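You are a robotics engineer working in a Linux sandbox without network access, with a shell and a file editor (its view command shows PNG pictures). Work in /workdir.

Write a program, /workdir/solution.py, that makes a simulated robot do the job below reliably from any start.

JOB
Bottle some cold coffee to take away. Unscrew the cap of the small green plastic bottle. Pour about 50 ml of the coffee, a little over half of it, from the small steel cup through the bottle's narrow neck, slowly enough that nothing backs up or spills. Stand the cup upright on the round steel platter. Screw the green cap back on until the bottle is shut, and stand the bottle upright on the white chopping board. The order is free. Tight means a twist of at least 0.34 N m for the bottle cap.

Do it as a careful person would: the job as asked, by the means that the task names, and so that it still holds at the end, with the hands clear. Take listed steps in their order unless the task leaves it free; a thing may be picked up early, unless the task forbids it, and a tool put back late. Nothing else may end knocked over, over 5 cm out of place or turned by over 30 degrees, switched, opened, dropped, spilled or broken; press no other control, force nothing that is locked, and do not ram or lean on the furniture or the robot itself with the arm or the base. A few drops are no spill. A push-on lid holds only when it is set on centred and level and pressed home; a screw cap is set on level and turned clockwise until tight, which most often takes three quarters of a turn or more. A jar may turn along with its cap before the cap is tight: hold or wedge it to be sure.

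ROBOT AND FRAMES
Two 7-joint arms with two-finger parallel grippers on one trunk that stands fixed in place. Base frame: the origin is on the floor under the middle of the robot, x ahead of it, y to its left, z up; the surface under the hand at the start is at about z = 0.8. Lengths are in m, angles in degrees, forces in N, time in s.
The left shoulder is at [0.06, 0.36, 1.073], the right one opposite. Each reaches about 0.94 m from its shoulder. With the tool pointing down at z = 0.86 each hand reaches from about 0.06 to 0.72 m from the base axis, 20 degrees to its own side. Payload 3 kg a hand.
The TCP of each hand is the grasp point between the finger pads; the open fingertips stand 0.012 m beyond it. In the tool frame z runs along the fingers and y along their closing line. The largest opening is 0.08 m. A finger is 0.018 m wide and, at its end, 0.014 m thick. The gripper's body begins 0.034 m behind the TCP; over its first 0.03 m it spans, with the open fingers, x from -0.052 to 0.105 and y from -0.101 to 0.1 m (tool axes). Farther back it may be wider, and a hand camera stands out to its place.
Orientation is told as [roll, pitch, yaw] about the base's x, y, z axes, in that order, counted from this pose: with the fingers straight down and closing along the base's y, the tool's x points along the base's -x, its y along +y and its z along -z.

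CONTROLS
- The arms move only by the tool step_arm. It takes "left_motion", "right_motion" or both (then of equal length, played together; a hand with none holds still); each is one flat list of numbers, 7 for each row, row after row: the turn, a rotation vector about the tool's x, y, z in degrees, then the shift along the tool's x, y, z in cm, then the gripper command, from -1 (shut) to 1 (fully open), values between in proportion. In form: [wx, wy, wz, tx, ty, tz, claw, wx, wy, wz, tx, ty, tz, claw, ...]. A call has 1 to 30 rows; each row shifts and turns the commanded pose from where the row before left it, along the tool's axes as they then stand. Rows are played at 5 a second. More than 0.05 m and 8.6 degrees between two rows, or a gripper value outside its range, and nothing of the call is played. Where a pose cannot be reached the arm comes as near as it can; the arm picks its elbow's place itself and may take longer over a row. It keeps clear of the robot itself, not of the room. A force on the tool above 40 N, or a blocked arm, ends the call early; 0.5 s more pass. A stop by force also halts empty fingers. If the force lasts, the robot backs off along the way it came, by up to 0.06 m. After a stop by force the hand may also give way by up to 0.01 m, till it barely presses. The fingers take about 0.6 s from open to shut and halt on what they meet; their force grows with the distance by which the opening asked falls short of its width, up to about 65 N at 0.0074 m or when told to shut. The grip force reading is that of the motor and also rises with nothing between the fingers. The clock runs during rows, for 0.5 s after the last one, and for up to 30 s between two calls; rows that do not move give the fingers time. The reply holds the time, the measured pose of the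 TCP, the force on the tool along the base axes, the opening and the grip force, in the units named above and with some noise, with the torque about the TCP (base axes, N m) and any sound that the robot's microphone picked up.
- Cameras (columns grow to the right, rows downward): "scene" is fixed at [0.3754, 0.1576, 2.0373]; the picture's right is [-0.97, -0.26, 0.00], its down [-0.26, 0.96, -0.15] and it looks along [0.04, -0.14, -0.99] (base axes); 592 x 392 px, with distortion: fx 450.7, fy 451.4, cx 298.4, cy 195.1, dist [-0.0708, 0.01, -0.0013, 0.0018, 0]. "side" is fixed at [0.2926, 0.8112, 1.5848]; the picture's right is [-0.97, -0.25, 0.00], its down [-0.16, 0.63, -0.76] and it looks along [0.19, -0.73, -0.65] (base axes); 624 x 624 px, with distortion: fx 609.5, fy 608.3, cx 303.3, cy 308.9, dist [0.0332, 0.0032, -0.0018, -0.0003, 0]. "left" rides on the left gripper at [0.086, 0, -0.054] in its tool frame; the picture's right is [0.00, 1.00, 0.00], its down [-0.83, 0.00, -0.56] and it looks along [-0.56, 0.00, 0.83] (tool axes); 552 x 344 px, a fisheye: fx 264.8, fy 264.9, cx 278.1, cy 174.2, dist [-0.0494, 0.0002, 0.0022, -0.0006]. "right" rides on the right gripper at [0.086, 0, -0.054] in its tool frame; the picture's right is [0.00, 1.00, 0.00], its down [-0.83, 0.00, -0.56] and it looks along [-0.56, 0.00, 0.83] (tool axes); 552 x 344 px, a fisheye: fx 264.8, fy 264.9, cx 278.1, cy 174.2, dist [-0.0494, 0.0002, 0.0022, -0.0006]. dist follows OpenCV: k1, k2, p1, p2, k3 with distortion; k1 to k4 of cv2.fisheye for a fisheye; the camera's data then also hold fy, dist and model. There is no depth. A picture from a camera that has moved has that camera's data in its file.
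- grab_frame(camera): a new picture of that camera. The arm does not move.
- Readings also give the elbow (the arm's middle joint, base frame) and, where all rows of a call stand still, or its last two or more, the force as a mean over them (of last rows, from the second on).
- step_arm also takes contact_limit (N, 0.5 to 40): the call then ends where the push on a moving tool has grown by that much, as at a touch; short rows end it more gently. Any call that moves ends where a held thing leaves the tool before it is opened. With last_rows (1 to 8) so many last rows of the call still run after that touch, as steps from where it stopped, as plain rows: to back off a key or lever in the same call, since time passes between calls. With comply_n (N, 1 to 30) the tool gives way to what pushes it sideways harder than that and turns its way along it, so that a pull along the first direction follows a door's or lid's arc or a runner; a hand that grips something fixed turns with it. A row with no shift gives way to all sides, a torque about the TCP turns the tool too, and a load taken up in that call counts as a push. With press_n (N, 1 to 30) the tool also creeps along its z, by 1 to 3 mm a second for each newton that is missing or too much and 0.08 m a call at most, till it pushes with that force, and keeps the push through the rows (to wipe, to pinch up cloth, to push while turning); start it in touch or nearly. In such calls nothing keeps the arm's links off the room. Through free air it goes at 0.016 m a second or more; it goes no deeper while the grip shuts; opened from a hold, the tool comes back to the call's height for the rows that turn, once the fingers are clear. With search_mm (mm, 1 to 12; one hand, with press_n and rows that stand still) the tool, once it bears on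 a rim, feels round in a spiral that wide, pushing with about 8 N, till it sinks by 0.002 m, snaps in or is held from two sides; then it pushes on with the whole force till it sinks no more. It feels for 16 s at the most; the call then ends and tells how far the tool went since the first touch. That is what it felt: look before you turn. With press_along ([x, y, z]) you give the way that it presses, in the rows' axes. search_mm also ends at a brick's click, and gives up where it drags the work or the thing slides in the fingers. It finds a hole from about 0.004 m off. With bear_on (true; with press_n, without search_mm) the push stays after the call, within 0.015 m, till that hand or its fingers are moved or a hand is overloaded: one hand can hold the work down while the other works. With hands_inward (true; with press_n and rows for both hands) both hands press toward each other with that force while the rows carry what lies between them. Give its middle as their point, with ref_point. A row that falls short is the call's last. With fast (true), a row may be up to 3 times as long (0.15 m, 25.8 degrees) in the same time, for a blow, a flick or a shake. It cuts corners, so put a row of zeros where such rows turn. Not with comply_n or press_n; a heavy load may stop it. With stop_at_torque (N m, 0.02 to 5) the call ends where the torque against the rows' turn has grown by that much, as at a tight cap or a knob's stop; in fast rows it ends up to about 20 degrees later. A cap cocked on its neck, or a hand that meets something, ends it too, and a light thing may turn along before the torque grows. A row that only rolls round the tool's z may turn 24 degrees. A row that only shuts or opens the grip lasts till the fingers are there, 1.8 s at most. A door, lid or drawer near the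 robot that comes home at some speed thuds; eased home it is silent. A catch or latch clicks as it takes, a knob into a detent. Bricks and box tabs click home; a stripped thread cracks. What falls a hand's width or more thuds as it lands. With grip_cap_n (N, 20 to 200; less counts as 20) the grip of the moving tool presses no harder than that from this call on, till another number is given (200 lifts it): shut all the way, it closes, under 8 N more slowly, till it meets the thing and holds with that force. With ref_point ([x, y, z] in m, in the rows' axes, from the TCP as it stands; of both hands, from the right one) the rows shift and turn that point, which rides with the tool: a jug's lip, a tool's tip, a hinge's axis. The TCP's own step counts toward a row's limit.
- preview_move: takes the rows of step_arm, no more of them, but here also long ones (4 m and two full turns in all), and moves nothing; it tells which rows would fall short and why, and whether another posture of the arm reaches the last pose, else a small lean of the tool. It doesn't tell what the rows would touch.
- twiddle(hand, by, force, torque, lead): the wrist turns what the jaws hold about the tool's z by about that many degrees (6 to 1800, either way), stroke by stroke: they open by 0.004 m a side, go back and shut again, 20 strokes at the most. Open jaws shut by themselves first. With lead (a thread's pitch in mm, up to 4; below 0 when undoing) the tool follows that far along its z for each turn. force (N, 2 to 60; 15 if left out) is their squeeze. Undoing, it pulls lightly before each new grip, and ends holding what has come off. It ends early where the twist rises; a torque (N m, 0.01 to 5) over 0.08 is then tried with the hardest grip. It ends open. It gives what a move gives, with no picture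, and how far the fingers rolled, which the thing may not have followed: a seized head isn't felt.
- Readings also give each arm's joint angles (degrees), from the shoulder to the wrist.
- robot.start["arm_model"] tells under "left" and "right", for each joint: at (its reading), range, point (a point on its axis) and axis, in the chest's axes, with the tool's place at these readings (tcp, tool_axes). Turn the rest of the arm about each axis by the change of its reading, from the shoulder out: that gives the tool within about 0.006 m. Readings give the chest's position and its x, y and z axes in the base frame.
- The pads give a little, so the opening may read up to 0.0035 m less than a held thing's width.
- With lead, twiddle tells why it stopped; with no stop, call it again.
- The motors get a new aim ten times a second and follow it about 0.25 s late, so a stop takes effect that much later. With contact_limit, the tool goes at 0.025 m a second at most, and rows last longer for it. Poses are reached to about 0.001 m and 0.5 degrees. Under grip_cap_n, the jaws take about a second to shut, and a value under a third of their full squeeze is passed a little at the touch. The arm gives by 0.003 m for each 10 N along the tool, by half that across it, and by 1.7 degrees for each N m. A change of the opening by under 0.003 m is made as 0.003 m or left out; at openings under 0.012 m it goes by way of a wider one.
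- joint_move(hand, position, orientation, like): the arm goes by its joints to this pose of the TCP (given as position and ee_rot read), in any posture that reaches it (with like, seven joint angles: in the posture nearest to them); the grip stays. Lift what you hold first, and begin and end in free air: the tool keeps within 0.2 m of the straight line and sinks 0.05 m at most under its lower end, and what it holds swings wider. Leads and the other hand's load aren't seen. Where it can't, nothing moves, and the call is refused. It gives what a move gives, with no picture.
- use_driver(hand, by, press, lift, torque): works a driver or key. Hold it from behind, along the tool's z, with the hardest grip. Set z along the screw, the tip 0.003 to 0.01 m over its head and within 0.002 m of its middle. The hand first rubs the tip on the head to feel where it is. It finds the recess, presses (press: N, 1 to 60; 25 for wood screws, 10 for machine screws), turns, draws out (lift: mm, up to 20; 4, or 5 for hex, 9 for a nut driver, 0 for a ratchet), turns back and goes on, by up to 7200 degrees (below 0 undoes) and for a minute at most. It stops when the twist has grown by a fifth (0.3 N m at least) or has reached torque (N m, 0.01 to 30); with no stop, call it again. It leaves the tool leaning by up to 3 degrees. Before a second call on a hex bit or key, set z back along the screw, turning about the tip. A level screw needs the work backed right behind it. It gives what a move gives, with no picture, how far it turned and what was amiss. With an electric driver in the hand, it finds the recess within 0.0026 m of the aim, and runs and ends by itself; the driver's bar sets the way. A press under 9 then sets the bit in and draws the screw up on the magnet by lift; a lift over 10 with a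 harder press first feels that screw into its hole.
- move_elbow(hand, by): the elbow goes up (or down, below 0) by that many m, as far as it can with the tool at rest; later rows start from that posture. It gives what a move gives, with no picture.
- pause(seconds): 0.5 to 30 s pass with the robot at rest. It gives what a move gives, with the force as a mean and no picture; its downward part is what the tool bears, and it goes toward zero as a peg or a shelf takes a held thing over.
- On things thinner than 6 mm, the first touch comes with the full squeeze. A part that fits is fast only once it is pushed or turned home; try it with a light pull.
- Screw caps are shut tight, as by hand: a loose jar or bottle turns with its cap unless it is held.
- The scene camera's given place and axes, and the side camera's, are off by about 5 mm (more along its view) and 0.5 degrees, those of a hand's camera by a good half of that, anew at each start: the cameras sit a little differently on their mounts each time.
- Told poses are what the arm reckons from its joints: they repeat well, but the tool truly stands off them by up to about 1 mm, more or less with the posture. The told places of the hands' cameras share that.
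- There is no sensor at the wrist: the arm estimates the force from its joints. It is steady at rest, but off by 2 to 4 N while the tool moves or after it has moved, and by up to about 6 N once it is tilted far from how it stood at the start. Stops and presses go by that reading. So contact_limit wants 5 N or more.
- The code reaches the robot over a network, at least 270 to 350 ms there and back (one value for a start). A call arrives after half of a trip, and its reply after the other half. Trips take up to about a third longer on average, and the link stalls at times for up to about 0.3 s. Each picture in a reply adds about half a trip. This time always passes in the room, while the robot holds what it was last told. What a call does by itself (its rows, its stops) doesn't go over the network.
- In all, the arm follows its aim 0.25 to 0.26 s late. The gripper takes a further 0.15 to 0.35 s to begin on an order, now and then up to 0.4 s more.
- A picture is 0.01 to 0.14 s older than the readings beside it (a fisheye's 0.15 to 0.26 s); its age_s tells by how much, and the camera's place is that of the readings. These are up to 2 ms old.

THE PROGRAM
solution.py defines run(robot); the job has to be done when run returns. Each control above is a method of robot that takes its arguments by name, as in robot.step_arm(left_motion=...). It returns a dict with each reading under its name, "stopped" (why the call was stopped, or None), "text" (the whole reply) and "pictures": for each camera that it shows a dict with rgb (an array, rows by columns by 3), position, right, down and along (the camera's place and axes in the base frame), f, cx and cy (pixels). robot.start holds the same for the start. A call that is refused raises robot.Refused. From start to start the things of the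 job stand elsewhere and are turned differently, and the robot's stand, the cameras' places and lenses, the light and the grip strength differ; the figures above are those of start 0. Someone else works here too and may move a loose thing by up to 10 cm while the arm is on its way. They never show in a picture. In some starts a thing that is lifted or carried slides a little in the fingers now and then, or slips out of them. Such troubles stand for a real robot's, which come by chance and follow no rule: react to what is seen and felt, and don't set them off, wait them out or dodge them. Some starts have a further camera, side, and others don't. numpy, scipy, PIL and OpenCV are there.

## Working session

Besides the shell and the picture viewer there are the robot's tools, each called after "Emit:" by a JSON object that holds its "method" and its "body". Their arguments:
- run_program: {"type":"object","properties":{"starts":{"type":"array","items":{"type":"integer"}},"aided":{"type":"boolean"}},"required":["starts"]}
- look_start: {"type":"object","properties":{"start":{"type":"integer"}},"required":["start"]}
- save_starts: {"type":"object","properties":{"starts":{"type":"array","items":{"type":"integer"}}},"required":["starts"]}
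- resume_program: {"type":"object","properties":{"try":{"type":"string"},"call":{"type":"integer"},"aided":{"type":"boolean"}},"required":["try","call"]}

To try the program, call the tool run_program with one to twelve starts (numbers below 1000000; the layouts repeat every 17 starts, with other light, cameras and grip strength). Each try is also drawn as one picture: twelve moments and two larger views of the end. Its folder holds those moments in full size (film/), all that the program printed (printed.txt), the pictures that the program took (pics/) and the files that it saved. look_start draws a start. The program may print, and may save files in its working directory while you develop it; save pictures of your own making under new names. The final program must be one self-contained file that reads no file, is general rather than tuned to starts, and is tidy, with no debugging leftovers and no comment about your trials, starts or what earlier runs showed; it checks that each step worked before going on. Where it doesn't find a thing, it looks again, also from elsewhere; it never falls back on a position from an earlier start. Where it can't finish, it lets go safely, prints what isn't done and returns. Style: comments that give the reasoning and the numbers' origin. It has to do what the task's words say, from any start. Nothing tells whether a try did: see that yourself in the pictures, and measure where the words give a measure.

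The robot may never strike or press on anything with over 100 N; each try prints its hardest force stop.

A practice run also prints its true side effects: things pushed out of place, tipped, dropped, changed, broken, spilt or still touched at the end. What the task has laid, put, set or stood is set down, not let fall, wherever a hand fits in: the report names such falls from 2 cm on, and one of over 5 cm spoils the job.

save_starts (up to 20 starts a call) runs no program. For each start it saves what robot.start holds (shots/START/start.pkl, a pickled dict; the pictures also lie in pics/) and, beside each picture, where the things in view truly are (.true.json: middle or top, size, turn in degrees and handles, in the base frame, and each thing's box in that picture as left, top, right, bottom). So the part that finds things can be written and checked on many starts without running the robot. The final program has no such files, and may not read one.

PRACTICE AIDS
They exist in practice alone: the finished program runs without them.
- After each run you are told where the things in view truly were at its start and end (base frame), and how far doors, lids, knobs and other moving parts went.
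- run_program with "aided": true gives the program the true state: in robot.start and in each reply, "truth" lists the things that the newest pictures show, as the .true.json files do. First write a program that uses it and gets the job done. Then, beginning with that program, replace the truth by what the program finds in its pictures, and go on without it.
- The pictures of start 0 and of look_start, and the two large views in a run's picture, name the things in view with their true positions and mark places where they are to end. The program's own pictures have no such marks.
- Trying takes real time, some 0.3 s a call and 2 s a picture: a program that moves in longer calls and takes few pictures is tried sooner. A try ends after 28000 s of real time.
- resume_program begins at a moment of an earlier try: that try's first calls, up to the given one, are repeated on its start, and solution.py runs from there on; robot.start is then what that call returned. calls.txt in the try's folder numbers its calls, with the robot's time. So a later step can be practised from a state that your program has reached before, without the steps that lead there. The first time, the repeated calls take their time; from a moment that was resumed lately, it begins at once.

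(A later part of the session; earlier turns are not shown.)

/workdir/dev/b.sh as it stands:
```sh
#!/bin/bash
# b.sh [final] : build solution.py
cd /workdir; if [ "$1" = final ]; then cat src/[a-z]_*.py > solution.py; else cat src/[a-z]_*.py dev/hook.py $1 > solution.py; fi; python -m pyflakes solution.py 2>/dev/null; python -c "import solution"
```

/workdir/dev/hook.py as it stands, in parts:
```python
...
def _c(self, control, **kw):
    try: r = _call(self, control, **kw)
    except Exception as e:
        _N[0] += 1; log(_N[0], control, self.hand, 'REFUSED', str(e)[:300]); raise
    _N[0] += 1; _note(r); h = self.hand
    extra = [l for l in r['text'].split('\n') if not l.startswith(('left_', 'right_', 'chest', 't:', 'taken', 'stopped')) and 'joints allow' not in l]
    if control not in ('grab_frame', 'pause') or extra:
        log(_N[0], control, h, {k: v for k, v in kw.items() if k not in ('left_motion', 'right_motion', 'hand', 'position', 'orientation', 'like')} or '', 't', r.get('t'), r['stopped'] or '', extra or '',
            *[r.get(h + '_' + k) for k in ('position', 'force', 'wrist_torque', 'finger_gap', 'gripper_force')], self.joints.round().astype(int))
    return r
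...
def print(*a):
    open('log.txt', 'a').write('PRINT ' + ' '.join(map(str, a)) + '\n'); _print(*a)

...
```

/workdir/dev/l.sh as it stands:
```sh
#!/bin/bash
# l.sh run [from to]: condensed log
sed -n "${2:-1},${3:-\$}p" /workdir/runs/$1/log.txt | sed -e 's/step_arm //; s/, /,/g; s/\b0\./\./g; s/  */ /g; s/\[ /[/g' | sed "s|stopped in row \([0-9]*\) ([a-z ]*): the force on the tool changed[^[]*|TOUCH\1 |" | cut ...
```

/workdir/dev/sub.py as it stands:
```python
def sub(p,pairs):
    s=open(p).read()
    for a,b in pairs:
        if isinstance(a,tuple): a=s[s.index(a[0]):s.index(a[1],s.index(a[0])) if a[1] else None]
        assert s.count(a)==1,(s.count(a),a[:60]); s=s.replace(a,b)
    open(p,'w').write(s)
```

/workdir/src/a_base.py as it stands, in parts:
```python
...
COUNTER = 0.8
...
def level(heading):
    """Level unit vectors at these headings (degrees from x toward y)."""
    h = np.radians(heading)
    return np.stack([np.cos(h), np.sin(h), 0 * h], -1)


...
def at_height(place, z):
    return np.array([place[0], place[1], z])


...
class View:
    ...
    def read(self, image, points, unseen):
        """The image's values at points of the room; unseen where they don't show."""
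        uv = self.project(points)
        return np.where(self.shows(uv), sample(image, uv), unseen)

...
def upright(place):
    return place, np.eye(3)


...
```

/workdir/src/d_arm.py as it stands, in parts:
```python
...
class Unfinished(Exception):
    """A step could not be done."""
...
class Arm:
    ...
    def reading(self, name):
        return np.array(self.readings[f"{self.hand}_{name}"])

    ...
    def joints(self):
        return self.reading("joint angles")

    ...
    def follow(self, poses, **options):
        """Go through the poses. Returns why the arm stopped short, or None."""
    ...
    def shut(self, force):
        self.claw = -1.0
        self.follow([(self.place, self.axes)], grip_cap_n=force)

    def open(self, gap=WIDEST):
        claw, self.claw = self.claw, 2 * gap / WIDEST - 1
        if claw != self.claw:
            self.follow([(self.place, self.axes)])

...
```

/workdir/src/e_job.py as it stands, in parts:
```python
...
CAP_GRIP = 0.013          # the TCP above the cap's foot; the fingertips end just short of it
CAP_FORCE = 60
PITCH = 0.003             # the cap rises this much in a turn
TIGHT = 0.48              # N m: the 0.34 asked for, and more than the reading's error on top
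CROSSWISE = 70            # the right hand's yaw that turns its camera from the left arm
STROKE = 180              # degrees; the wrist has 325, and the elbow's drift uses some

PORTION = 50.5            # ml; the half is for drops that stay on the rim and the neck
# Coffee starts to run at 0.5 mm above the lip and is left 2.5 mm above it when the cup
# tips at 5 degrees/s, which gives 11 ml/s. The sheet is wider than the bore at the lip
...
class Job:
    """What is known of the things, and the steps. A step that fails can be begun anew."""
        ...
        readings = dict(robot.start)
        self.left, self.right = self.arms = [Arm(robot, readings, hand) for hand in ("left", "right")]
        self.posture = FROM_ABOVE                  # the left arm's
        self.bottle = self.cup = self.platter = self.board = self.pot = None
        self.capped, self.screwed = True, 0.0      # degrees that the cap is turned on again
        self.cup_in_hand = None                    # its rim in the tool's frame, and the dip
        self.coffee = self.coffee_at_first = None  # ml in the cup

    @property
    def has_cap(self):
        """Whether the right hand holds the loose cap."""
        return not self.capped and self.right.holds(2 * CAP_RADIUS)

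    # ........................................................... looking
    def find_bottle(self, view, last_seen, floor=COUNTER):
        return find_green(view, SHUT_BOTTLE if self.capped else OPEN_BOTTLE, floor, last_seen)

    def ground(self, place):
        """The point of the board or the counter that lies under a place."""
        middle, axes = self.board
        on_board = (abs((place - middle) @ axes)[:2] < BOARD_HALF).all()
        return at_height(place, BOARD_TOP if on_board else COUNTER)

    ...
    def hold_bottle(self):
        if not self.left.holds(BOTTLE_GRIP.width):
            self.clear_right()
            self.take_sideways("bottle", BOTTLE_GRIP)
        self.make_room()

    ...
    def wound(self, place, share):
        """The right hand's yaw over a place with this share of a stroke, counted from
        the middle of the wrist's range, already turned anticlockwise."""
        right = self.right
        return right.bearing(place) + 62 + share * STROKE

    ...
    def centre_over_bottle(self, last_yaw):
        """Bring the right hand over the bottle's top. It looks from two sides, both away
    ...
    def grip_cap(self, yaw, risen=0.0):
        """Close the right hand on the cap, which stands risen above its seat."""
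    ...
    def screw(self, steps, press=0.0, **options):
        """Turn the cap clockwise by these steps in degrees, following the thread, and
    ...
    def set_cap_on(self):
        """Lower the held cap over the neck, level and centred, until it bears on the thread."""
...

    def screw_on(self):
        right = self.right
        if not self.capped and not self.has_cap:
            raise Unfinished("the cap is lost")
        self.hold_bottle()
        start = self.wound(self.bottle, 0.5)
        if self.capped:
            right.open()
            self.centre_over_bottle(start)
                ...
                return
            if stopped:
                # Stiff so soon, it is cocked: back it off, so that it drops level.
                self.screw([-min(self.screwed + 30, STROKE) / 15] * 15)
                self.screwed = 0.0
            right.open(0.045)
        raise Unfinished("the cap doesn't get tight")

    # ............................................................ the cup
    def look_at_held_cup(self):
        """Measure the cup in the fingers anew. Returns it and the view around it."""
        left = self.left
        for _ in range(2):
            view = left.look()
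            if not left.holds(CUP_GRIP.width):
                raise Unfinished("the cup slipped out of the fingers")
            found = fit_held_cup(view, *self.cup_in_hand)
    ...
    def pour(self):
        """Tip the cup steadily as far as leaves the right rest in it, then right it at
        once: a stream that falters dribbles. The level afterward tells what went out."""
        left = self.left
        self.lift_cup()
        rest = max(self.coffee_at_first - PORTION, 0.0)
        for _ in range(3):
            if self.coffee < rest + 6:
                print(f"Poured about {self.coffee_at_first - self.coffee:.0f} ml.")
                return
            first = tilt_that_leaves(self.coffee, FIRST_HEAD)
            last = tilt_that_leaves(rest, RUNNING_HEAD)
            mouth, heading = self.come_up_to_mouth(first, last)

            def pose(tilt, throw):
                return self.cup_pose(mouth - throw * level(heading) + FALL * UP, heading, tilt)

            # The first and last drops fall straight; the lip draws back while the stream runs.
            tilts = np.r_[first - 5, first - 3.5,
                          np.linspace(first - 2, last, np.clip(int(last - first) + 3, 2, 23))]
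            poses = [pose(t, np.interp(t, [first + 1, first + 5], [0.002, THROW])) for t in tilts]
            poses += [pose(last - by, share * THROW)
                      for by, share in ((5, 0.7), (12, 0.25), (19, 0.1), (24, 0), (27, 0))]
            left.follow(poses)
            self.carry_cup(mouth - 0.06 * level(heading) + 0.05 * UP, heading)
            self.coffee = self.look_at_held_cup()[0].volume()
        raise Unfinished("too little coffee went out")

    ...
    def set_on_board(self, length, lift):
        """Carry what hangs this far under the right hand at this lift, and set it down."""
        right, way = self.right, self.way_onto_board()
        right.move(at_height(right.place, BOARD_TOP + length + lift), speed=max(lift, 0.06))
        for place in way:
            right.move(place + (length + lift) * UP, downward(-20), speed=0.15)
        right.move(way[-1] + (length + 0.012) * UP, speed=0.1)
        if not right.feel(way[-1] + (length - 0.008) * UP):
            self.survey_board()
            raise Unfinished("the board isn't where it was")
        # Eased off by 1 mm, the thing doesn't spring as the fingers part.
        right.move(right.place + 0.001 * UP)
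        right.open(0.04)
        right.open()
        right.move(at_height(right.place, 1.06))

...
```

Emit:
{"method": "resume_program", "body": {"try": "036_start58", "call": 140, "aided": true}}

```text
start 58: the program ran to its end; ended at 290 s after 27 calls; force stops 0; side effects: lime bottle is still touched; lime bottle/cap is still touched; picture: runs/038_start58/film.png
truly, at the start (base frame, m): lime juice bottle middle [0.532, 0.073, 0.871], turned -180.0 degrees; steel cup middle [0.473, 0.251, 0.838], turned 43.0 degrees; platter top [0.438, 0.442, 0.804], turned 94.0 degrees; white chopping board top [0.463, -0.45, 0.814], turned 180.0 degrees; bottle cap middle [0.532, 0.073, 0.938], turned -180.0 degrees; slice of bread middle [0.717, -0.287, 1.004]; slice of bread middle [0.719, -0.286, 0.991]; slice of bread middle [0.719, -0.287, 0.979]; slice of bread middle [0.719, -0.287, 0.966]; left press dial middle [0.611, -0.25, 0.864], turned to 0.0 degrees (shut 0.0, open 240.0); left press lid middle [0.817, -0.234, 1.051], turned to 17.5 degrees (shut 0.0, open 42.0); drip tray middle [0.628, -0.354, 0.915], turned 180.0 degrees; slice of bread middle [0.661, 0.021, 0.81]
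truly, at the end (base frame, m): lime juice bottle middle [0.512, 0.064, 0.872], turned 167.0 degrees; steel cup middle [0.441, 0.44, 0.842], turned 74.0 degrees; platter top [0.438, 0.442, 0.804], turned 94.0 degrees; white chopping board top [0.463, -0.45, 0.814], turned 180.0 degrees; bottle cap middle [0.513, 0.064, 0.938], turned -105.0 degrees; slice of bread middle [0.661, 0.021, 0.81]; slice of bread middle [0.661, 0.137, 0.81]; bread tray middle [0.72, 0.08, 0.807], turned 180.0 degrees; slice of bread middle [0.776, 0.021, 0.81]; slice of bread middle [0.777, 0.138, 0.81]; slice of cheese middle [0.7, 0.325, 0.811]; slice of cheese middle [0.7, 0.325, 0.808]; side plate middle [0.7, 0.325, 0.81], turned 180.0 degrees; left press dial middle [0.611, -0.25, 0.864], turned to 0.0 degrees (shut 0.0, open 240.0); steel platter middle [0.438, 0.442, 0.811], turned 94.0 degrees; slice of bread middle [0.719, -0.287, 0.966]
truly, parts that move: left press dial turns from 0 (shut) to 240 (open) degrees: 0 at the start, 0 to 0 on the way, 0 at the end; left press lid turns from 0 (shut) to 42 (open) degrees: 17.5 at the start, 17.5 to 17.5 on the way, 17.5 at the end
start 119.8 -66.9 0.11 0.32  
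open 120.3 -67.3 0.28 0.16  
shut 120.3 -67.3 0.27 0.16  
0.5 120.0 -67.0 0.35 0.05  
1.0 119.6 -66.7 0.47 -0.08  
1.5 119.2 -66.3 0.61 -0.23  
2.0 118.8 -66.0 0.61 -0.24  
2.5 118.3 -65.4 0.63 -0.26  
3.0 117.9 -65.1 0.59 -0.25  
6.0 114.9 -62.2 0.73 -0.33  
9.0 112.0 -59.5 0.86 -0.4  
12.0 109.2 -56.9 0.83 -0.45  
15.0 106.1 -53.9 0.7 -0.46  
18.0 103.3 -51.3 0.62 -0.47  
21.0 100.3 -48.3 0.71 -0.58  
24.0 97.2 -45.5 0.85 -0.54  
27.0 95.0 -43.5 1.15 -0.75  
30.0 92.0 -40.7 1.16 -0.61  
33.0 88.7 -37.6 1.0 -0.49  
36.0 85.6 -34.6 0.82 -0.43  
39.0 82.3 -31.5 0.84 -0.36  
42.0 79.5 -28.9 0.9 -0.3  
45.0 76.9 -26.4 1.2 -0.5  
48.0 74.2 -23.8 1.24 -0.66  
51.0 71.2 -21.0 1.11 -0.73  
54.0 68.0 -17.9 0.89 -0.61  
57.0 64.8 -14.8 0.96 -0.58
```

```bash
cd /workdir && python - <<'E'
exec(open('dev/sub.py').read())
sub('src/e_job.py',[
('''TIGHT = 0.48              # N m: the 0.34 asked for, and more than the reading's error on top
''','''TIGHT = 0.42              # N m: the 0.34 asked for, and a quarter on top
'''),
(('''    def screw_on(self):''','''    # ............................................................ the cup'''),
'''    def start_thread(self):
        """The first half turn, which is free and so may go fast."""
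        # 1 mm of the arm's give presses the cap on with 3 N.
        self.screwed, stopped = self.screw([STROKE / 15] * 15, 0.001, stop_at_torque=TIGHT)
        if stopped:
            # Stiff so soon, it is cocked: back it off, so that it drops level.
            self.screw([-min(self.screwed + 30, STROKE) / 15] * 15)
            self.screwed = 0.0

    def tighten(self):
        """Turn the cap on for one stroke at most. Returns whether it got tight.

        A moving wrist reads its torque only to 0.2 N m, so its stop just ends the long
        way. From there the cap goes by 4 degrees, or 0.09 N m, at a time, until the
        left wrist, which is at rest and reads truly, has borne the twist twice."""
        slack, twists = self.left.twist, [0.0]
        turned, _ = self.screw([7] * 6 + [3] * 23, stop_at_torque=TIGHT)
        while turned < STROKE:
            turned += max(self.screw([2, 2])[0], 4)
            twists.append(slack - self.left.twist)
            if min(twists[-2:]) > TIGHT:
                print(f"The cap is shut with {max(twists):.2f} N m.")
                return True
        self.screwed += turned
        return False

    def screw_on(self):
        right = self.right
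        if not self.capped and not self.has_cap:
            raise Unfinished("the cap is lost")
        self.hold_bottle()
        start = self.wound(self.bottle, 0.5)
        if self.capped:
            right.open()
            self.centre_over_bottle(start)
        else:
            self.set_cap_on()
        for _ in range(5):
            self.grip_cap(start, max(THREAD - self.screwed, 0) / 360 * PITCH)
            if not self.screwed:
                self.start_thread()
            elif self.tighten():
                return
            right.open(0.045)
        raise Unfinished("the cap doesn't get tight")

'''),
('''PITCH = 0.003             # the cap rises this much in a turn
''','''PITCH, THREAD = 0.003, 270  # the cap rises this much in a turn, for so many degrees
'''),
])
sub('src/d_arm.py',[('''    @property
    def yaw(self):''','''    @property
    def twist(self):
        """The torque on the tool about the upright."""
        return self.reading("wrist_torque")[2]

    @property
    def yaw(self):''')])
sub('dev/hook.py',[("self.joints.round().astype(int))","self.joints.round().astype(int), 'Ltw', r.get('left_wrist_torque', [0]*3)[2])")])
E
grep -n "" runs/036_start58/log.txt | sed -n '120,146p' | cut -c1-150
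cat > dev/x_t2.py <<'E'

def run(robot):
    job = Job(robot); job.left.claw = -1; job.right.claw = 2*.045/.08-1
    job.bottle = at_height(job.right.place, COUNTER); job.screwed = 180
    job.grip_cap(job.wound(job.bottle, .5), 90/360*PITCH)
    print(job.tighten())
    job.right.open(.045); job.right.shut(60)
    for i in range(8): robot.step_arm(right_motion=[0,0,-.5,0,0,0,-1]); job.right.follow([(job.right.place, job.right.axes)])
E
dev/b.sh dev/x_t2.py
```

```text
120:120 step_arm left  t 210.5   [0.5073, 0.0625, 0.8528] [-3.6, -3.4, -0.8] [0.26, -0.17, 0.44] 0.0801 0.0 [  39   31   14  134 -112   84  -18]
121:121 step_arm left {'grip_cap_n': 45} t 212.9   [0.5072, 0.0624, 0.853] [-3.7, -3.2, -0.7] [0.25, -0.17, 0.43] 0.0645 38.3 [  39   31   14  134 -11
122:122 step_arm right  t 216.1   [0.5113, 0.0641, 1.014] [-0.7, 0.1, -0.7] [-0.07, -0.08, 0.09] 0.0279 63.4 [ 19  17  26 107  -9  58 -21]
123:123 step_arm right  t 217.3   [0.5117, 0.0642, 0.9924] [0.5, 1.4, -0.3] [-0.29, 0.01, 0.09] 0.0279 63.6 [ 19  18  26 108 -10  56 -22]
124:      find_green [0.5132 0.0648 0.8009] true [0.513, 0.064, 0.872] 177.0 0
125:      fit_mouth [0.5129 0.0647 0.9436] true [0.513, 0.064, 0.872] 177.0 0
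126:126 step_arm right  t 221.3   [0.5113, 0.0637, 0.9931] [-0.3, -0.6, -0.9] [0.02, -0.1, 0.02] 0.0279 63.5 [   2   22   45  108  -18   57 -136]
127:127 step_arm right  t 222.5   [0.5115, 0.0635, 0.9931] [-0.7, 0.0, -0.6] [-0.05, -0.14, 0.01] 0.0279 64.2 [   2   23   45  108  -19   57 -137]
128:      find_green [0.5137 0.0655 0.8015] true [0.513, 0.064, 0.872] 177.0 0
129:      fit_mouth [0.5134 0.0653 0.9445] true [0.513, 0.064, 0.872] 177.0 0
130:      fit_held_cap None true [0.511, 0.063, 0.989] 174.0 1
131:130 step_arm right  t 226.5   [0.5132, 0.0646, 0.9607] [-0.2, 0.6, -0.7] [-0.08, -0.01, 0.05] 0.0279 63.5 [   4   26   43  109  -22   54 -138]
132:131 step_arm right {'contact_limit': 6} t 229.1 stopped in row 9 (right hand): the force on the tool changed by as much as was asked; the commande
133:132 step_arm right  t 230.5   [0.5133, 0.0651, 0.9455] [-0.2, 0.7, -1.1] [-0.08, -0.14, 0.15] 0.045 0.1 [   4   27   43  109  -23   52 -137]
134:133 step_arm right  t 231.8   [0.5133, 0.0655, 0.9456] [0.5, 0.0, -1.1] [-0.1, -0.11, 0.21] 0.045 0.0 [   4   27   43  109  -23   53 -137]
135:134 step_arm right {'grip_cap_n': 60} t 233.2   [0.5132, 0.0654, 0.9456] [0.7, -0.4, -0.8] [-0.07, -0.12, 0.21] 0.0279 63.9 [   4   27   42  109  
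136:135 step_arm right {'stop_at_torque': 0.3} t 237.2   [0.5125, 0.0654, 0.9436] [-0.4, -0.2, -0.4] [-0.22, 0.07, 0.14] 0.0279 63.3 [ 30  21  14 110 
137:136 step_arm right  t 238.5   [0.5126, 0.0655, 0.9436] [-0.4, 0.9, -0.5] [-0.22, 0.05, 0.11] 0.045 0.0 [ 30  21  14 110  -7  50  33]
138:137 step_arm right  t 241.1   [0.5128, 0.0658, 0.9438] [0.1, 0.7, -1.4] [-0.04, 0.07, -0.16] 0.045 0.0 [   5   27   42  109  -23   52 -137]
139:138 step_arm right  t 242.4   [0.5129, 0.0656, 0.9437] [-0.6, 1.3, -1.4] [-0.11, -0.03, -0.03] 0.045 0.1 [   5   27   42  109  -23   53 -137]
140:139 step_arm right {'grip_cap_n': 60} t 244.3   [0.513, 0.0654, 0.9437] [0.4, 1.1, -2.3] [-0.2, 0.03, 0.02] 0.0279 63.6 [   5   27   42  109  -23 
141:140 step_arm right {'stop_at_torque': 0.48} t 251.0 stopped in row 19 (right hand): the torque grew by the amount asked; the commanded pose is now
142:141 step_arm left  t 252.5   [0.5074, 0.0628, 0.8529] [-3.0, -3.4, 0.4] [0.15, -0.14, 0.27] 0.0795 0.1 [  39   31   14  134 -112   84  -17]
143:142 step_arm left  t 255.7   [0.297, 0.0009, 0.8757] [-3.4, -2.1, 1.5] [0.24, -0.09, 0.24] 0.0795 0.2 [ 55  28  29 139 -85  99 -15]
144:143 step_arm right  t 257.5   [0.5133, 0.0652, 0.9716] [-0.5, 1.7, -3.3] [-0.16, -0.08, 0.2] 0.0279 63.8 [ 15  21  31 109 -13  54 -68]
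145:144 step_arm right  t 262.6   [0.4605, -0.4437, 0.9724] [-1.8, 0.8, -2.2] [0.15, 0.03, 0.05] 0.0279 64.0 [-18 -16   7 152   3  44   6]
146:145 step_arm right  t 263.9   [0.4599, -0.4422, 0.9688] [-1.7, -0.5, -1.5] [0.27, 0.05, -0.02] 0.0279 63.5 [-18 -15   7 152   3  43   6]
```

Emit:
{"method": "resume_program", "body": {"try": "036_start58", "call": 136, "aided": true}}

```text
start 58: the program ran to its end; ended at 280 s after 29 calls; force stops 0; side effects: lime bottle is still touched; lime bottle/cap is still touched; picture: runs/039_start58/film.png
truly, at the start (base frame, m): lime juice bottle middle [0.532, 0.073, 0.871], turned -180.0 degrees; steel cup middle [0.473, 0.251, 0.838], turned 43.0 degrees; platter top [0.438, 0.442, 0.804], turned 94.0 degrees; white chopping board top [0.463, -0.45, 0.814], turned 180.0 degrees; bottle cap middle [0.532, 0.073, 0.938], turned -180.0 degrees; slice of bread middle [0.717, -0.287, 1.004]; slice of bread middle [0.719, -0.286, 0.991]; slice of bread middle [0.719, -0.287, 0.979]; slice of bread middle [0.719, -0.287, 0.966]; left press dial middle [0.611, -0.25, 0.864], turned to 0.0 degrees (shut 0.0, open 240.0); left press lid middle [0.817, -0.234, 1.051], turned to 17.5 degrees (shut 0.0, open 42.0); drip tray middle [0.628, -0.354, 0.915], turned 180.0 degrees; slice of bread middle [0.661, 0.021, 0.81]
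truly, at the end (base frame, m): lime juice bottle middle [0.513, 0.065, 0.872], turned 171.0 degrees; steel cup middle [0.441, 0.44, 0.842], turned 74.0 degrees; platter top [0.438, 0.442, 0.804], turned 94.0 degrees; white chopping board top [0.463, -0.45, 0.814], turned 180.0 degrees; bottle cap middle [0.513, 0.065, 0.938], turned -98.0 degrees; slice of bread middle [0.661, 0.021, 0.81]; slice of bread middle [0.661, 0.137, 0.81]; bread tray middle [0.72, 0.08, 0.807], turned 180.0 degrees; right counter drawer middle [0.504, 0.247, 0.676], slid to 0.0 (shut 0.0, open 0.38); slice of bread middle [0.776, 0.021, 0.81]; slice of bread middle [0.777, 0.138, 0.81]; slice of cheese middle [0.7, 0.325, 0.811]; slice of cheese middle [0.7, 0.325, 0.808]; side plate middle [0.7, 0.325, 0.81], turned 180.0 degrees; left press dial middle [0.611, -0.25, 0.864], turned to 0.0 degrees (shut 0.0, open 240.0); steel platter middle [0.438, 0.442, 0.811], turned 94.0 degrees
truly, parts that move: left press dial turns from 0 (shut) to 240 (open) degrees: 0 at the start, 0 to 0 on the way, 0 at the end; left press lid turns from 0 (shut) to 42 (open) degrees: 17.5 at the start, 17.5 to 17.5 on the way, 17.5 at the end; right press dial turns from 0 (shut) to 240 (open) degrees: 0 at the start, 0 to 0 on the way, 0 at the end; right press lid turns from 0 (shut) to 42 (open) degrees: 20.5 at the start, 20.5 to 20.5 on the way, 20.5 at the end; right counter drawer slides from 0 (shut) to 380 (open) mm: 0 at the start, 0 to 0 on the way, 0 at the end
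The cap is shut with 0.73 N m.
True
```

```bash
cd /workdir && r=$(ls runs | tail -1); W=250 dev/l.sh $r | sed 's/stopped in row \([0-9]*\).*measured one/ROW \1/'
```

```text
1 right t 241.1 [.513,.0656,.9438] [-.3,.7,-1.3] [-.06,-.01,-.14] .045 .1 [5 27 42 109 -23 52 -137] Ltw .13
2 right t 242.4 [.5132,.0654,.9437] [-.4,1.1,-1.4] [-.11,-.02,-.03] .045 .1 [5 27 42 109 -23 53 -137] Ltw .12
3 right {'grip_cap_n': 60} t 244.5 [.513,.0655,.9437] [-.9,.8,-1.9] [-.18,.03,.09] .0279 64.3 [5 27 42 109 -23 52 -137] Ltw -.01
4 right {'stop_at_torque': .42} t 250.1 ROW 20 [.5137,.0654,.9432] [.4,.7,-1.5] [-.05,-.08,.09] .0279 64.2 [16 24 30 110 -15 50 -65] Ltw .35
5 right t 251.5 [.5136,.0654,.9432] [-.1,.3,-1.8] [-.12,-.14,.56] .0279 64.5 [16 24 29 110 -14 50 -62] Ltw -.05
6 right t 252.9 [.5135,.0653,.9431] [-1.4,-1.0,-2.1] [-.06,-.21,.63] .0279 64.3 [17 23 28 110 -14 50 -59] Ltw -.14
7 right t 254.4 [.5136,.0651,.9431] [-.3,-.8,-2.0] [-.01,.0,.71] .0279 63.8 [17 23 28 110 -14 50 -55] Ltw -.2
8 right t 255.8 [.5136,.0652,.9431] [.4,-.1,-2.4] [-.08,.01,.71] .0279 63.8 [18 23 27 110 -14 50 -51] Ltw -.22
9 right t 257.2 [.5138,.0653,.9431] [.6,1.1,-2.5] [-.01,-.3,.74] .0279 64.3 [18 23 27 110 -13 50 -47] Ltw -.21
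10 right t 258.6 [.5136,.0652,.9431] [-2.5,.4,-1.8] [.02,-.18,1.02] .0279 64.5 [19 23 26 110 -13 50 -44] Ltw -.62
11 right t 260.1 [.5133,.0652,.9431] [-.9,-.3,-2.1] [.1,-.03,1.21] .0279 64.2 [20 23 25 110 -12 50 -41] Ltw -.74
PRINT The cap is shut with .73 N m.
PRINT True
12 right t 261.5 [.5133,.0653,.9431] [-.7,.5,-1.9] [.12,.07,.23] .045 .0 [20 23 25 110 -12 50 -39] Ltw .26
13 right {'grip_cap_n': 60} t 263.4 [.5133,.0652,.9431] [-.6,.4,-2.0] [.1,.08,.23] .0279 64.2 [20 23 25 110 -12 50 -39] Ltw .27
14 right t 265.5 [.5134,.0652,.9431] [-.4,.2,-1.8] [.12,.12,.12] .0279 64.3 [20 23 25 110 -12 50 -39] Ltw .41
15 right t 267.6 [.5134,.0652,.9431] [-.5,.3,-1.8] [.14,.12,.02] .0279 64.1 [20 23 25 110 -12 50 -39] Ltw .5
16 right t 269.6 [.5134,.0652,.9431] [-.4,.1,-2.6] [.14,.13,-.2] .0279 63.9 [20 23 25 110 -12 50 -40] Ltw .66
17 right t 271.7 [.5134,.0652,.9431] [-.3,.4,-2.7] [.11,.15,-.32] .0279 64.4 [20 23 25 110 -12 50 -40] Ltw .77
18 right t 273.7 [.5134,.0653,.9431] [-.2,.9,-2.2] [.06,.13,-.51] .0279 64.3 [20 23 25 110 -12 50 -40] Ltw .82
19 right t 275.8 [.5134,.0653,.9431] [-.2,1.0,-2.3] [.05,.13,-.5] .0279 64.0 [20 23 25 110 -12 50 -40] Ltw .81
20 right t 277.8 [.5134,.0653,.9431] [-.2,.6,-2.3] [.0,.12,-.55] .0279 63.9 [20 23 26 110 -12 50 -41] Ltw .85
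21 right t 279.9 [.5134,.0653,.9431] [.0,.6,-1.9] [.02,.11,-.56] .0279 63.9 [19 23 26 110 -12 50 -42] Ltw .82
```

```bash
cd /workdir && python - <<'E'
exec(open('dev/sub.py').read())
sub('src/e_job.py',[
('''TIGHT = 0.42              # N m: the 0.34 asked for, and a quarter on top
''','''TIGHT = 0.41              # N m: the 0.34 asked for, and a fifth on top
'''),
(('''    def tighten(self):''','''    def screw_on(self):'''),
'''    def tighten(self):
        """Turn the cap on for one stroke at most. Returns whether it got tight.

        A moving wrist reads its torque only to 0.2 N m, so its stop just ends the long
        way. The true twist is what the resting left wrist loses as the cap is let go."""
        left, right = self.arms
        turned, _ = self.screw([7] * 6 + [3] * 23, stop_at_torque=TIGHT)
        while turned < STROKE:
            loaded = left.twist
            right.open(CAP_CLEAR)
            slack = left.twist
            right.shut(CAP_FORCE)
            if slack - loaded > TIGHT:
                print(f"Shut the cap with {slack - loaded:.2f} N m.")
                return True
            # The arms give by 4 degrees for each N m, so such steps can't strip the thread.
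            while turned < STROKE and slack - left.twist < 1.15 * TIGHT:
                self.screw([2.5])
                turned += 2.5
        self.screwed += turned
        return False

'''),
('''CAP_FORCE = 60
''','''CAP_FORCE, CAP_CLEAR = 60, 0.045    # the grip on it, and an opening that leaves it free
'''),
])
s=open('src/e_job.py').read().replace('right.open(0.045)','right.open(CAP_CLEAR)').replace('right.open(0.04)','right.open(CAP_CLEAR)'); open('src/e_job.py','w').write(s)
E
dev/b.sh dev/x_t2.py; grep -n "stop_at_torque': 0.3" runs/036_start{43,59}/log.txt | cut -c1-80
```

```text
runs/036_start43/log.txt:130:129 step_arm right {'stop_at_torque': 0.3} t 234.9 
runs/036_start59/log.txt:130:129 step_arm right {'stop_at_torque': 0.3} t 232.3 
```

Emit:
{"method": "resume_program", "body": {"try": "036_start58", "call": 136, "aided": true}}

```text
start 58: the program ran to its end; ended at 293 s after 38 calls; force stops 0; side effects: lime bottle is still touched; lime bottle/cap is still touched; picture: runs/040_start58/film.png
truly, at the start (base frame, m): lime juice bottle middle [0.532, 0.073, 0.871], turned -180.0 degrees; steel cup middle [0.473, 0.251, 0.838], turned 43.0 degrees; platter top [0.438, 0.442, 0.804], turned 94.0 degrees; white chopping board top [0.463, -0.45, 0.814], turned 180.0 degrees; bottle cap middle [0.532, 0.073, 0.938], turned -180.0 degrees; slice of bread middle [0.717, -0.287, 1.004]; slice of bread middle [0.719, -0.286, 0.991]; slice of bread middle [0.719, -0.287, 0.979]; slice of bread middle [0.719, -0.287, 0.966]; left press dial middle [0.611, -0.25, 0.864], turned to 0.0 degrees (shut 0.0, open 240.0); left press lid middle [0.817, -0.234, 1.051], turned to 17.5 degrees (shut 0.0, open 42.0); drip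 tray middle [0.628, -0.354, 0.915], turned 180.0 degrees; slice of bread middle [0.661, 0.021, 0.81]
truly, at the end (base frame, m): lime juice bottle middle [0.513, 0.065, 0.872], turned 177.0 degrees; steel cup middle [0.441, 0.44, 0.842], turned 74.0 degrees; platter top [0.438, 0.442, 0.804], turned 94.0 degrees; white chopping board top [0.463, -0.45, 0.814], turned 180.0 degrees; bottle cap middle [0.513, 0.065, 0.938], turned -93.0 degrees; slice of bread middle [0.661, 0.021, 0.81]; slice of bread middle [0.661, 0.137, 0.81]; bread tray middle [0.72, 0.08, 0.807], turned 180.0 degrees; slice of bread middle [0.776, 0.021, 0.81]; slice of bread middle [0.777, 0.138, 0.81]; slice of cheese middle [0.7, 0.325, 0.811]; slice of cheese middle [0.7, 0.325, 0.808]; side plate middle [0.7, 0.325, 0.81], turned 180.0 degrees; left press dial middle [0.611, -0.25, 0.864], turned to 0.0 degrees (shut 0.0, open 240.0); steel platter middle [0.438, 0.442, 0.811], turned 94.0 degrees; slice of bread middle [0.719, -0.287, 0.966]
truly, parts that move: left press dial turns from 0 (shut) to 240 (open) degrees: 0 at the start, 0 to 0 on the way, 0 at the end; left press lid turns from 0 (shut) to 42 (open) degrees: 17.5 at the start, 17.5 to 17.5 on the way, 17.5 at the end
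Shut the cap with 0.45 N m.
True
```

```bash
cd /workdir && r=$(ls runs | tail -1); W=250 dev/l.sh $r | sed 's/stopped in row \([0-9]*\).*measured one/ROW \1/'
```

```text
1 right t 241.1 [.513,.0656,.9437] [.1,.7,-1.4] [-.04,.07,-.16] .045 .1 [5 27 42 109 -23 52 -137] Ltw .13
2 right t 242.3 [.5131,.0654,.9436] [-.6,1.3,-1.4] [-.13,-.03,-.03] .045 .1 [5 27 42 109 -23 53 -137] Ltw .12
3 right {'grip_cap_n': 60} t 244.3 [.5133,.0653,.9436] [.5,1.4,-2.7] [-.22,.03,-.01] .0279 63.8 [5 27 42 109 -23 52 -137] Ltw .24
4 right {'stop_at_torque': .41} t 250.4 ROW 18 [.5131,.0652,.9429] [-.8,-.4,-1.6] [.02,-.29,.07] .0279 64.1 [15 24 30 110 -15 50 -70] Ltw .27
5 right t 251.8 [.5131,.0652,.9429] [-.9,-.1,-1.6] [.02,-.28,.08] .045 .1 [15 24 30 110 -15 50 -70] Ltw .24
6 right {'grip_cap_n': 60} t 253.7 [.5131,.0652,.9429] [-.8,-.1,-1.5] [.02,-.28,.09] .0279 64.3 [15 24 30 110 -15 50 -70] Ltw .23
7 right t 254.9 [.5131,.0651,.9429] [-.6,.5,-1.9] [-.01,-.18,.38] .0279 64.2 [15 24 30 110 -15 50 -68] Ltw -.03
8 right t 256.2 [.5131,.065,.9429] [.0,.8,-2.9] [-.07,-.04,.42] .0279 63.9 [16 24 30 110 -15 50 -66] Ltw -.06
9 right t 257.4 [.5131,.0651,.9429] [-.2,1.2,-1.9] [-.16,-.01,.55] .0279 63.7 [16 24 29 110 -15 50 -63] Ltw -.15
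10 right t 258.6 [.513,.0651,.9428] [-1.5,.4,-1.3] [-.07,-.14,.56] .0279 64.1 [16 24 29 110 -14 50 -61] Ltw -.18
11 right t 259.9 [.513,.0651,.9428] [-1.2,.2,-2.3] [-.13,-.09,.59] .0279 64.4 [17 23 28 110 -14 50 -59] Ltw -.24
12 right t 261.1 [.513,.0651,.9428] [-1.2,.6,-1.8] [-.1,-.07,.09] .045 .1 [17 23 28 110 -14 50 -58] Ltw .09
13 right {'grip_cap_n': 60} t 263.2 [.513,.0651,.9429] [-1.3,.6,-1.8] [-.1,-.08,.09] .0279 64.5 [17 23 28 110 -14 50 -58] Ltw .1
14 right t 264.5 [.5129,.065,.9429] [-1.6,-.1,-.9] [-.13,-.01,.73] .0279 64.5 [17 23 28 110 -14 50 -57] Ltw -.33
15 right t 265.7 [.513,.0649,.9429] [.2,1.7,-.8] [-.21,-.03,.64] .0279 64.2 [18 23 28 110 -14 50 -54] Ltw -.36
16 right t 266.9 [.5129,.065,.9428] [.1,.9,-1.4] [-.16,-.17,.56] .0279 63.6 [18 23 27 110 -14 50 -52] Ltw -.38
17 right t 268.2 [.5128,.065,.9428] [-.4,.3,-1.2] [-.08,-.17,.63] .0279 64.3 [18 23 27 110 -13 50 -50] Ltw -.38
18 right t 269.4 [.5129,.065,.9428] [-.9,.4,-1.6] [.05,-.19,.78] .0279 64.4 [18 23 27 110 -13 50 -47] Ltw -.41
19 right t 270.9 [.513,.065,.9428] [-1.0,1.3,-1.8] [-.06,-.12,.02] .045 .0 [19 23 26 110 -13 50 -46] Ltw .04
20 right {'grip_cap_n': 60} t 272.8 [.513,.065,.9429] [-1.1,1.6,-1.9] [-.09,-.13,.0] .0279 64.3 [19 23 26 110 -13 50 -46] Ltw .06
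PRINT Shut the cap with .45 N m.
PRINT True
21 right t 274.2 [.5131,.065,.9429] [-1.1,1.5,-1.9] [-.08,-.14,.01] .045 .1 [19 23 26 110 -13 50 -46] Ltw .06
22 right {'grip_cap_n': 60} t 276.1 [.513,.065,.9429] [-1.1,1.5,-1.9] [-.09,-.13,.0] .0279 64.2 [19 23 26 110 -13 50 -46] Ltw .06
23 right t 278.2 [.513,.0651,.9429] [-1.2,2.2,-2.0] [-.14,-.11,-.13] .0279 63.8 [19 23 26 110 -13 50 -47] Ltw .16
24 right t 280.3 [.5131,.0651,.9429] [-1.4,2.0,-1.8] [-.12,-.13,-.22] .0279 64.1 [19 23 26 110 -13 50 -47] Ltw .28
25 right t 282.3 [.5131,.0651,.9429] [-1.6,1.4,-2.2] [-.07,-.1,-.38] .0279 64.6 [18 23 27 110 -13 50 -47] Ltw .65
26 right t 284.4 [.5131,.0651,.9429] [-1.8,1.3,-2.1] [-.1,-.09,-.47] .0279 64.4 [18 23 27 110 -13 50 -48] Ltw .76
27 right t 286.5 [.5131,.0651,.9429] [-1.8,1.5,-2.2] [-.11,-.1,-.52] .0279 63.6 [18 23 27 110 -13 50 -48] Ltw .8
28 right t 288.6 [.5131,.0652,.9429] [-1.8,1.5,-2.8] [-.14,-.09,-.68] .0279 64.2 [18 23 27 110 -13 50 -48] Ltw .98
29 right t 290.7 [.5131,.0652,.9429] [-1.4,1.9,-2.5] [-.23,-.05,-.71] .0279 64.2 [18 23 27 110 -13 50 -48] Ltw .99
30 right t 292.7 [.5131,.0652,.9429] [-1.0,1.7,-2.5] [-.17,.0,-.71] .0279 64.0 [18 23 27 110 -13 50 -49] Ltw .97
```

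Emit:
{"method": "resume_program", "body": {"try": "036_start59", "call": 130, "aided": true}}

```text
start 59: the program ran to its end; ended at 274 s after 28 calls; force stops 0; side effects: lime bottle is still touched; lime bottle/cap is still touched; picture: runs/041_start59/film.png
truly, at the start (base frame, m): lime juice bottle middle [0.436, 0.049, 0.871], turned 140.0 degrees; steel cup middle [0.481, 0.284, 0.838], turned 87.0 degrees; platter top [0.51, 0.52, 0.804], turned 180.0 degrees; white chopping board top [0.513, -0.4, 0.814], turned 180.0 degrees; slice of bread middle [0.767, -0.237, 1.004]; bottle cap middle [0.436, 0.049, 0.938], turned 140.0 degrees; slice of bread middle [0.769, -0.236, 0.991]; slice of bread middle [0.769, -0.237, 0.979]; slice of bread middle [0.769, -0.237, 0.966]; left press lid middle [0.867, -0.184, 1.051], turned to 17.5 degrees (shut 0.0, open 42.0); drip tray middle [0.678, -0.304, 0.915], turned 180.0 degrees; left press dial middle [0.661, -0.2, 0.864], turned to 0.0 degrees (shut 0.0, open 240.0); slice of bread middle [0.711, 0.187, 0.81]
truly, at the end (base frame, m): lime juice bottle middle [0.436, 0.049, 0.872], turned 140.0 degrees; steel cup middle [0.512, 0.519, 0.842], turned 117.0 degrees; platter top [0.51, 0.52, 0.804], turned 180.0 degrees; white chopping board top [0.513, -0.4, 0.814], turned 180.0 degrees; bottle cap middle [0.436, 0.05, 0.939], turned -118.0 degrees; slice of bread middle [0.711, 0.071, 0.81]; slice of bread middle [0.711, 0.187, 0.81]; right counter drawer middle [0.554, 0.297, 0.676], slid to 0.0 (shut 0.0, open 0.38); left press dial middle [0.661, -0.2, 0.864], turned to 0.0 degrees (shut 0.0, open 240.0); bread tray middle [0.77, 0.13, 0.807], turned 180.0 degrees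; slice of bread middle [0.826, 0.071, 0.81]; slice of bread middle [0.827, 0.188, 0.81]; drip tray middle [0.678, -0.304, 0.915], turned 180.0 degrees; slice of bread middle [0.769, -0.237, 0.966]; slice of bread middle [0.769, -0.237, 0.979]; slice of bread middle [0.769, -0.236, 0.991]
truly, parts that move: left press lid turns from 0 (shut) to 42 (open) degrees: 17.5 at the start, 17.5 to 17.5 on the way, 17.5 at the end; left press dial turns from 0 (shut) to 240 (open) degrees: 0 at the start, 0 to 0 on the way, 0 at the end; right press dial turns from 0 (shut) to 240 (open) degrees: 0 at the start, 0 to 0 on the way, 0 at the end; right press lid turns from 0 (shut) to 42 (open) degrees: 20.5 at the start, 20.5 to 20.5 on the way, 20.5 at the end; right counter drawer slides from 0 (shut) to 380 (open) mm: 0 at the start, 0 to 0 on the way, 0 at the end; left counter drawer slides from 0 (shut) to 380 (open) mm: 0 at the start, 0 to 0 on the way, 0 at the end
Shut the cap with 0.74 N m.
True
```

```bash
cd /workdir && r=$(ls runs | tail -1); W=250 dev/l.sh $r | sed 's/stopped in row \([0-9]*\).*measured one/ROW \1/'
```

```text
1 right t 236.5 [.4359,.0494,.9441] [1.4,1.1,-2.2] [-.07,.12,-.05] .045 .1 [-26 49 82 121 -56 64 -116] Ltw .4
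2 right t 237.7 [.4358,.0493,.943] [.0,-1.0,-.1] [.11,.01,.04] .045 .0 [-26 49 82 120 -55 65 -116] Ltw .4
3 right {'grip_cap_n': 60} t 239.8 [.4359,.0495,.9431] [.3,.2,-1.2] [.06,.05,.08] .028 56.3 [-26 49 82 120 -55 65 -116] Ltw .31
4 right {'stop_at_torque': .41} t 245.2 ROW 21 [.4358,.0498,.9422] [.9,-.8,-1.3] [.12,.09,.04] .028 56.1 [-22 35 73 122 -41 55 -44] Ltw .2
5 right t 246.7 [.4358,.0498,.9422] [.7,-1.3,-1.1] [.11,.08,.06] .045 .1 [-22 35 73 122 -41 55 -44] Ltw .2
6 right {'grip_cap_n': 60} t 248.7 [.4358,.0498,.9421] [.6,-1.1,-1.3] [.08,.07,.06] .028 56.1 [-22 35 73 122 -41 55 -44] Ltw .19
7 right t 249.9 [.4356,.0498,.9421] [1.8,-3.4,-1.2] [.24,.13,.5] .028 56.0 [-22 34 73 122 -41 55 -42] Ltw -.27
8 right t 251.1 [.4356,.0497,.9421] [1.4,-.9,-.7] [.01,.16,.53] .028 56.0 [-21 34 73 122 -40 54 -40] Ltw -.31
9 right t 252.5 [.4356,.0497,.9421] [.7,-1.6,-.4] [.1,.11,.01] .045 .0 [-21 34 73 122 -40 54 -39] Ltw .43
10 right {'grip_cap_n': 60} t 254.5 [.4356,.0497,.9421] [.9,-1.2,-.5] [.05,.15,.03] .028 56.1 [-21 34 73 122 -40 54 -39] Ltw .41
PRINT Shut the cap with .74 N m.
PRINT True
11 right t 255.7 [.4356,.0497,.9421] [1.2,-1.3,-.4] [.07,.15,.02] .045 .0 [-21 34 73 122 -40 54 -39] Ltw .41
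12 right {'grip_cap_n': 60} t 257.6 [.4356,.0497,.9421] [1.2,-1.3,-.3] [.06,.15,.02] .028 56.1 [-21 34 73 122 -40 54 -39] Ltw .4
13 right t 259.7 [.4356,.0497,.9421] [.6,-1.3,-.8] [.06,.08,-.1] .028 56.0 [-21 34 73 122 -40 54 -40] Ltw .46
14 right t 261.8 [.4356,.0498,.9421] [1.1,-1.3,-1.5] [.04,.13,-.2] .028 56.2 [-21 34 73 122 -40 54 -40] Ltw .57
15 right t 263.9 [.4357,.0498,.9421] [1.3,-1.1,-1.8] [.08,.17,-.34] .028 55.8 [-21 34 73 122 -40 54 -40] Ltw .75
16 right t 265.9 [.4357,.0498,.9421] [.8,-.5,-1.7] [.03,.15,-.38] .028 55.9 [-21 34 73 122 -40 54 -40] Ltw .88
17 right t 268.0 [.4357,.0498,.9421] [1.3,-.5,-1.0] [.02,.19,-.45] .028 55.9 [-22 34 73 122 -41 54 -41] Ltw .96
18 right t 270.1 [.4357,.0498,.9421] [1.4,-.7,-1.1] [.04,.2,-.45] .028 56.2 [-22 34 73 122 -41 54 -41] Ltw .94
19 right t 272.2 [.4357,.0498,.9421] [2.5,.0,-1.8] [-.05,.34,-.4] .028 56.3 [-22 34 73 122 -41 54 -42] Ltw .93
20 right t 274.2 [.4357,.0498,.9421] [2.5,1.7,-2.1] [-.21,.31,-.4] .028 56.4 [-22 34 73 122 -41 55 -42] Ltw .92
```

```bash
cd /workdir && python - <<'E'
exec(open('dev/sub.py').read())
sub('src/e_job.py',[
(('''    def tighten(self):''','''    def screw_on(self):'''),
'''    def tighten(self):
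        """Turn the cap on for one stroke at most. Returns whether it got tight.

        A moving wrist reads its torque only to 0.2 N m, so its stop just ends the long
        way. Short turns follow, each worth 0.1 N m. What both wrists lose as the cap is
        let go tells the twist to 0.1 N m, and has to be enough twice running."""
        left, right = self.arms
        turned, _ = self.screw([7] * 6 + [3] * 23, stop_at_torque=TIGHT)
        twists = [0.0]
        for _ in np.arange(turned, STROKE, 7.5):
            self.screw([2.5] * 3)
            loaded = right.twist - left.twist
            right.open(CAP_CLEAR)
            twists.append((loaded - (right.twist - left.twist)) / 2)
            right.shut(CAP_FORCE)
            if min(twists[-2:]) > TIGHT:
                print(f"Shut the cap with about {twists[-1]:.1f} N m.")
                return True
        self.screwed += STROKE
        return False

'''),
('''PORTION = 50.5            # ml; the half is for drops that stay on the rim and the neck
''','''PORTION = 50              # ml
CLINGING = 2              # ml that are missing from the cup's level but not in the bottle
'''),
('''        rest = max(self.coffee_at_first - PORTION, 0.0)
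''','''        rest = max(self.coffee_at_first - PORTION - CLINGING, 0.0)
'''),
('''print(f"Poured about {self.coffee_at_first - self.coffee:.0f} ml.")''','''print(f"Poured about {self.coffee_at_first - self.coffee - CLINGING:.0f} ml.")'''),
])
E
dev/b.sh final; awk 'length>100{print FILENAME": "FNR": "length}' src/*.py; python - <<'E'
import re
s=open('/workdir/solution.py').read()
names=set(re.findall(r'\b[A-Z][A-Z_]{2,}\b',s))|set(re.findall(r'def (\w+)',s))
print([n for n in names if len(re.findall(r'\b'+n+r'\b',s))<2])
E
```

```text
src/c_find.py: 181: 104
src/e_job.py: 45: 101
src/e_job.py: 55: 105
src/e_job.py: 69: 102
src/e_job.py: 194: 106
src/e_job.py: 439: 108
src/e_job.py: 554: 106
['PLATTER_RADIUS', 'BORDER_CONSTANT', 'PLATTER_RIM', 'on_plane']
```

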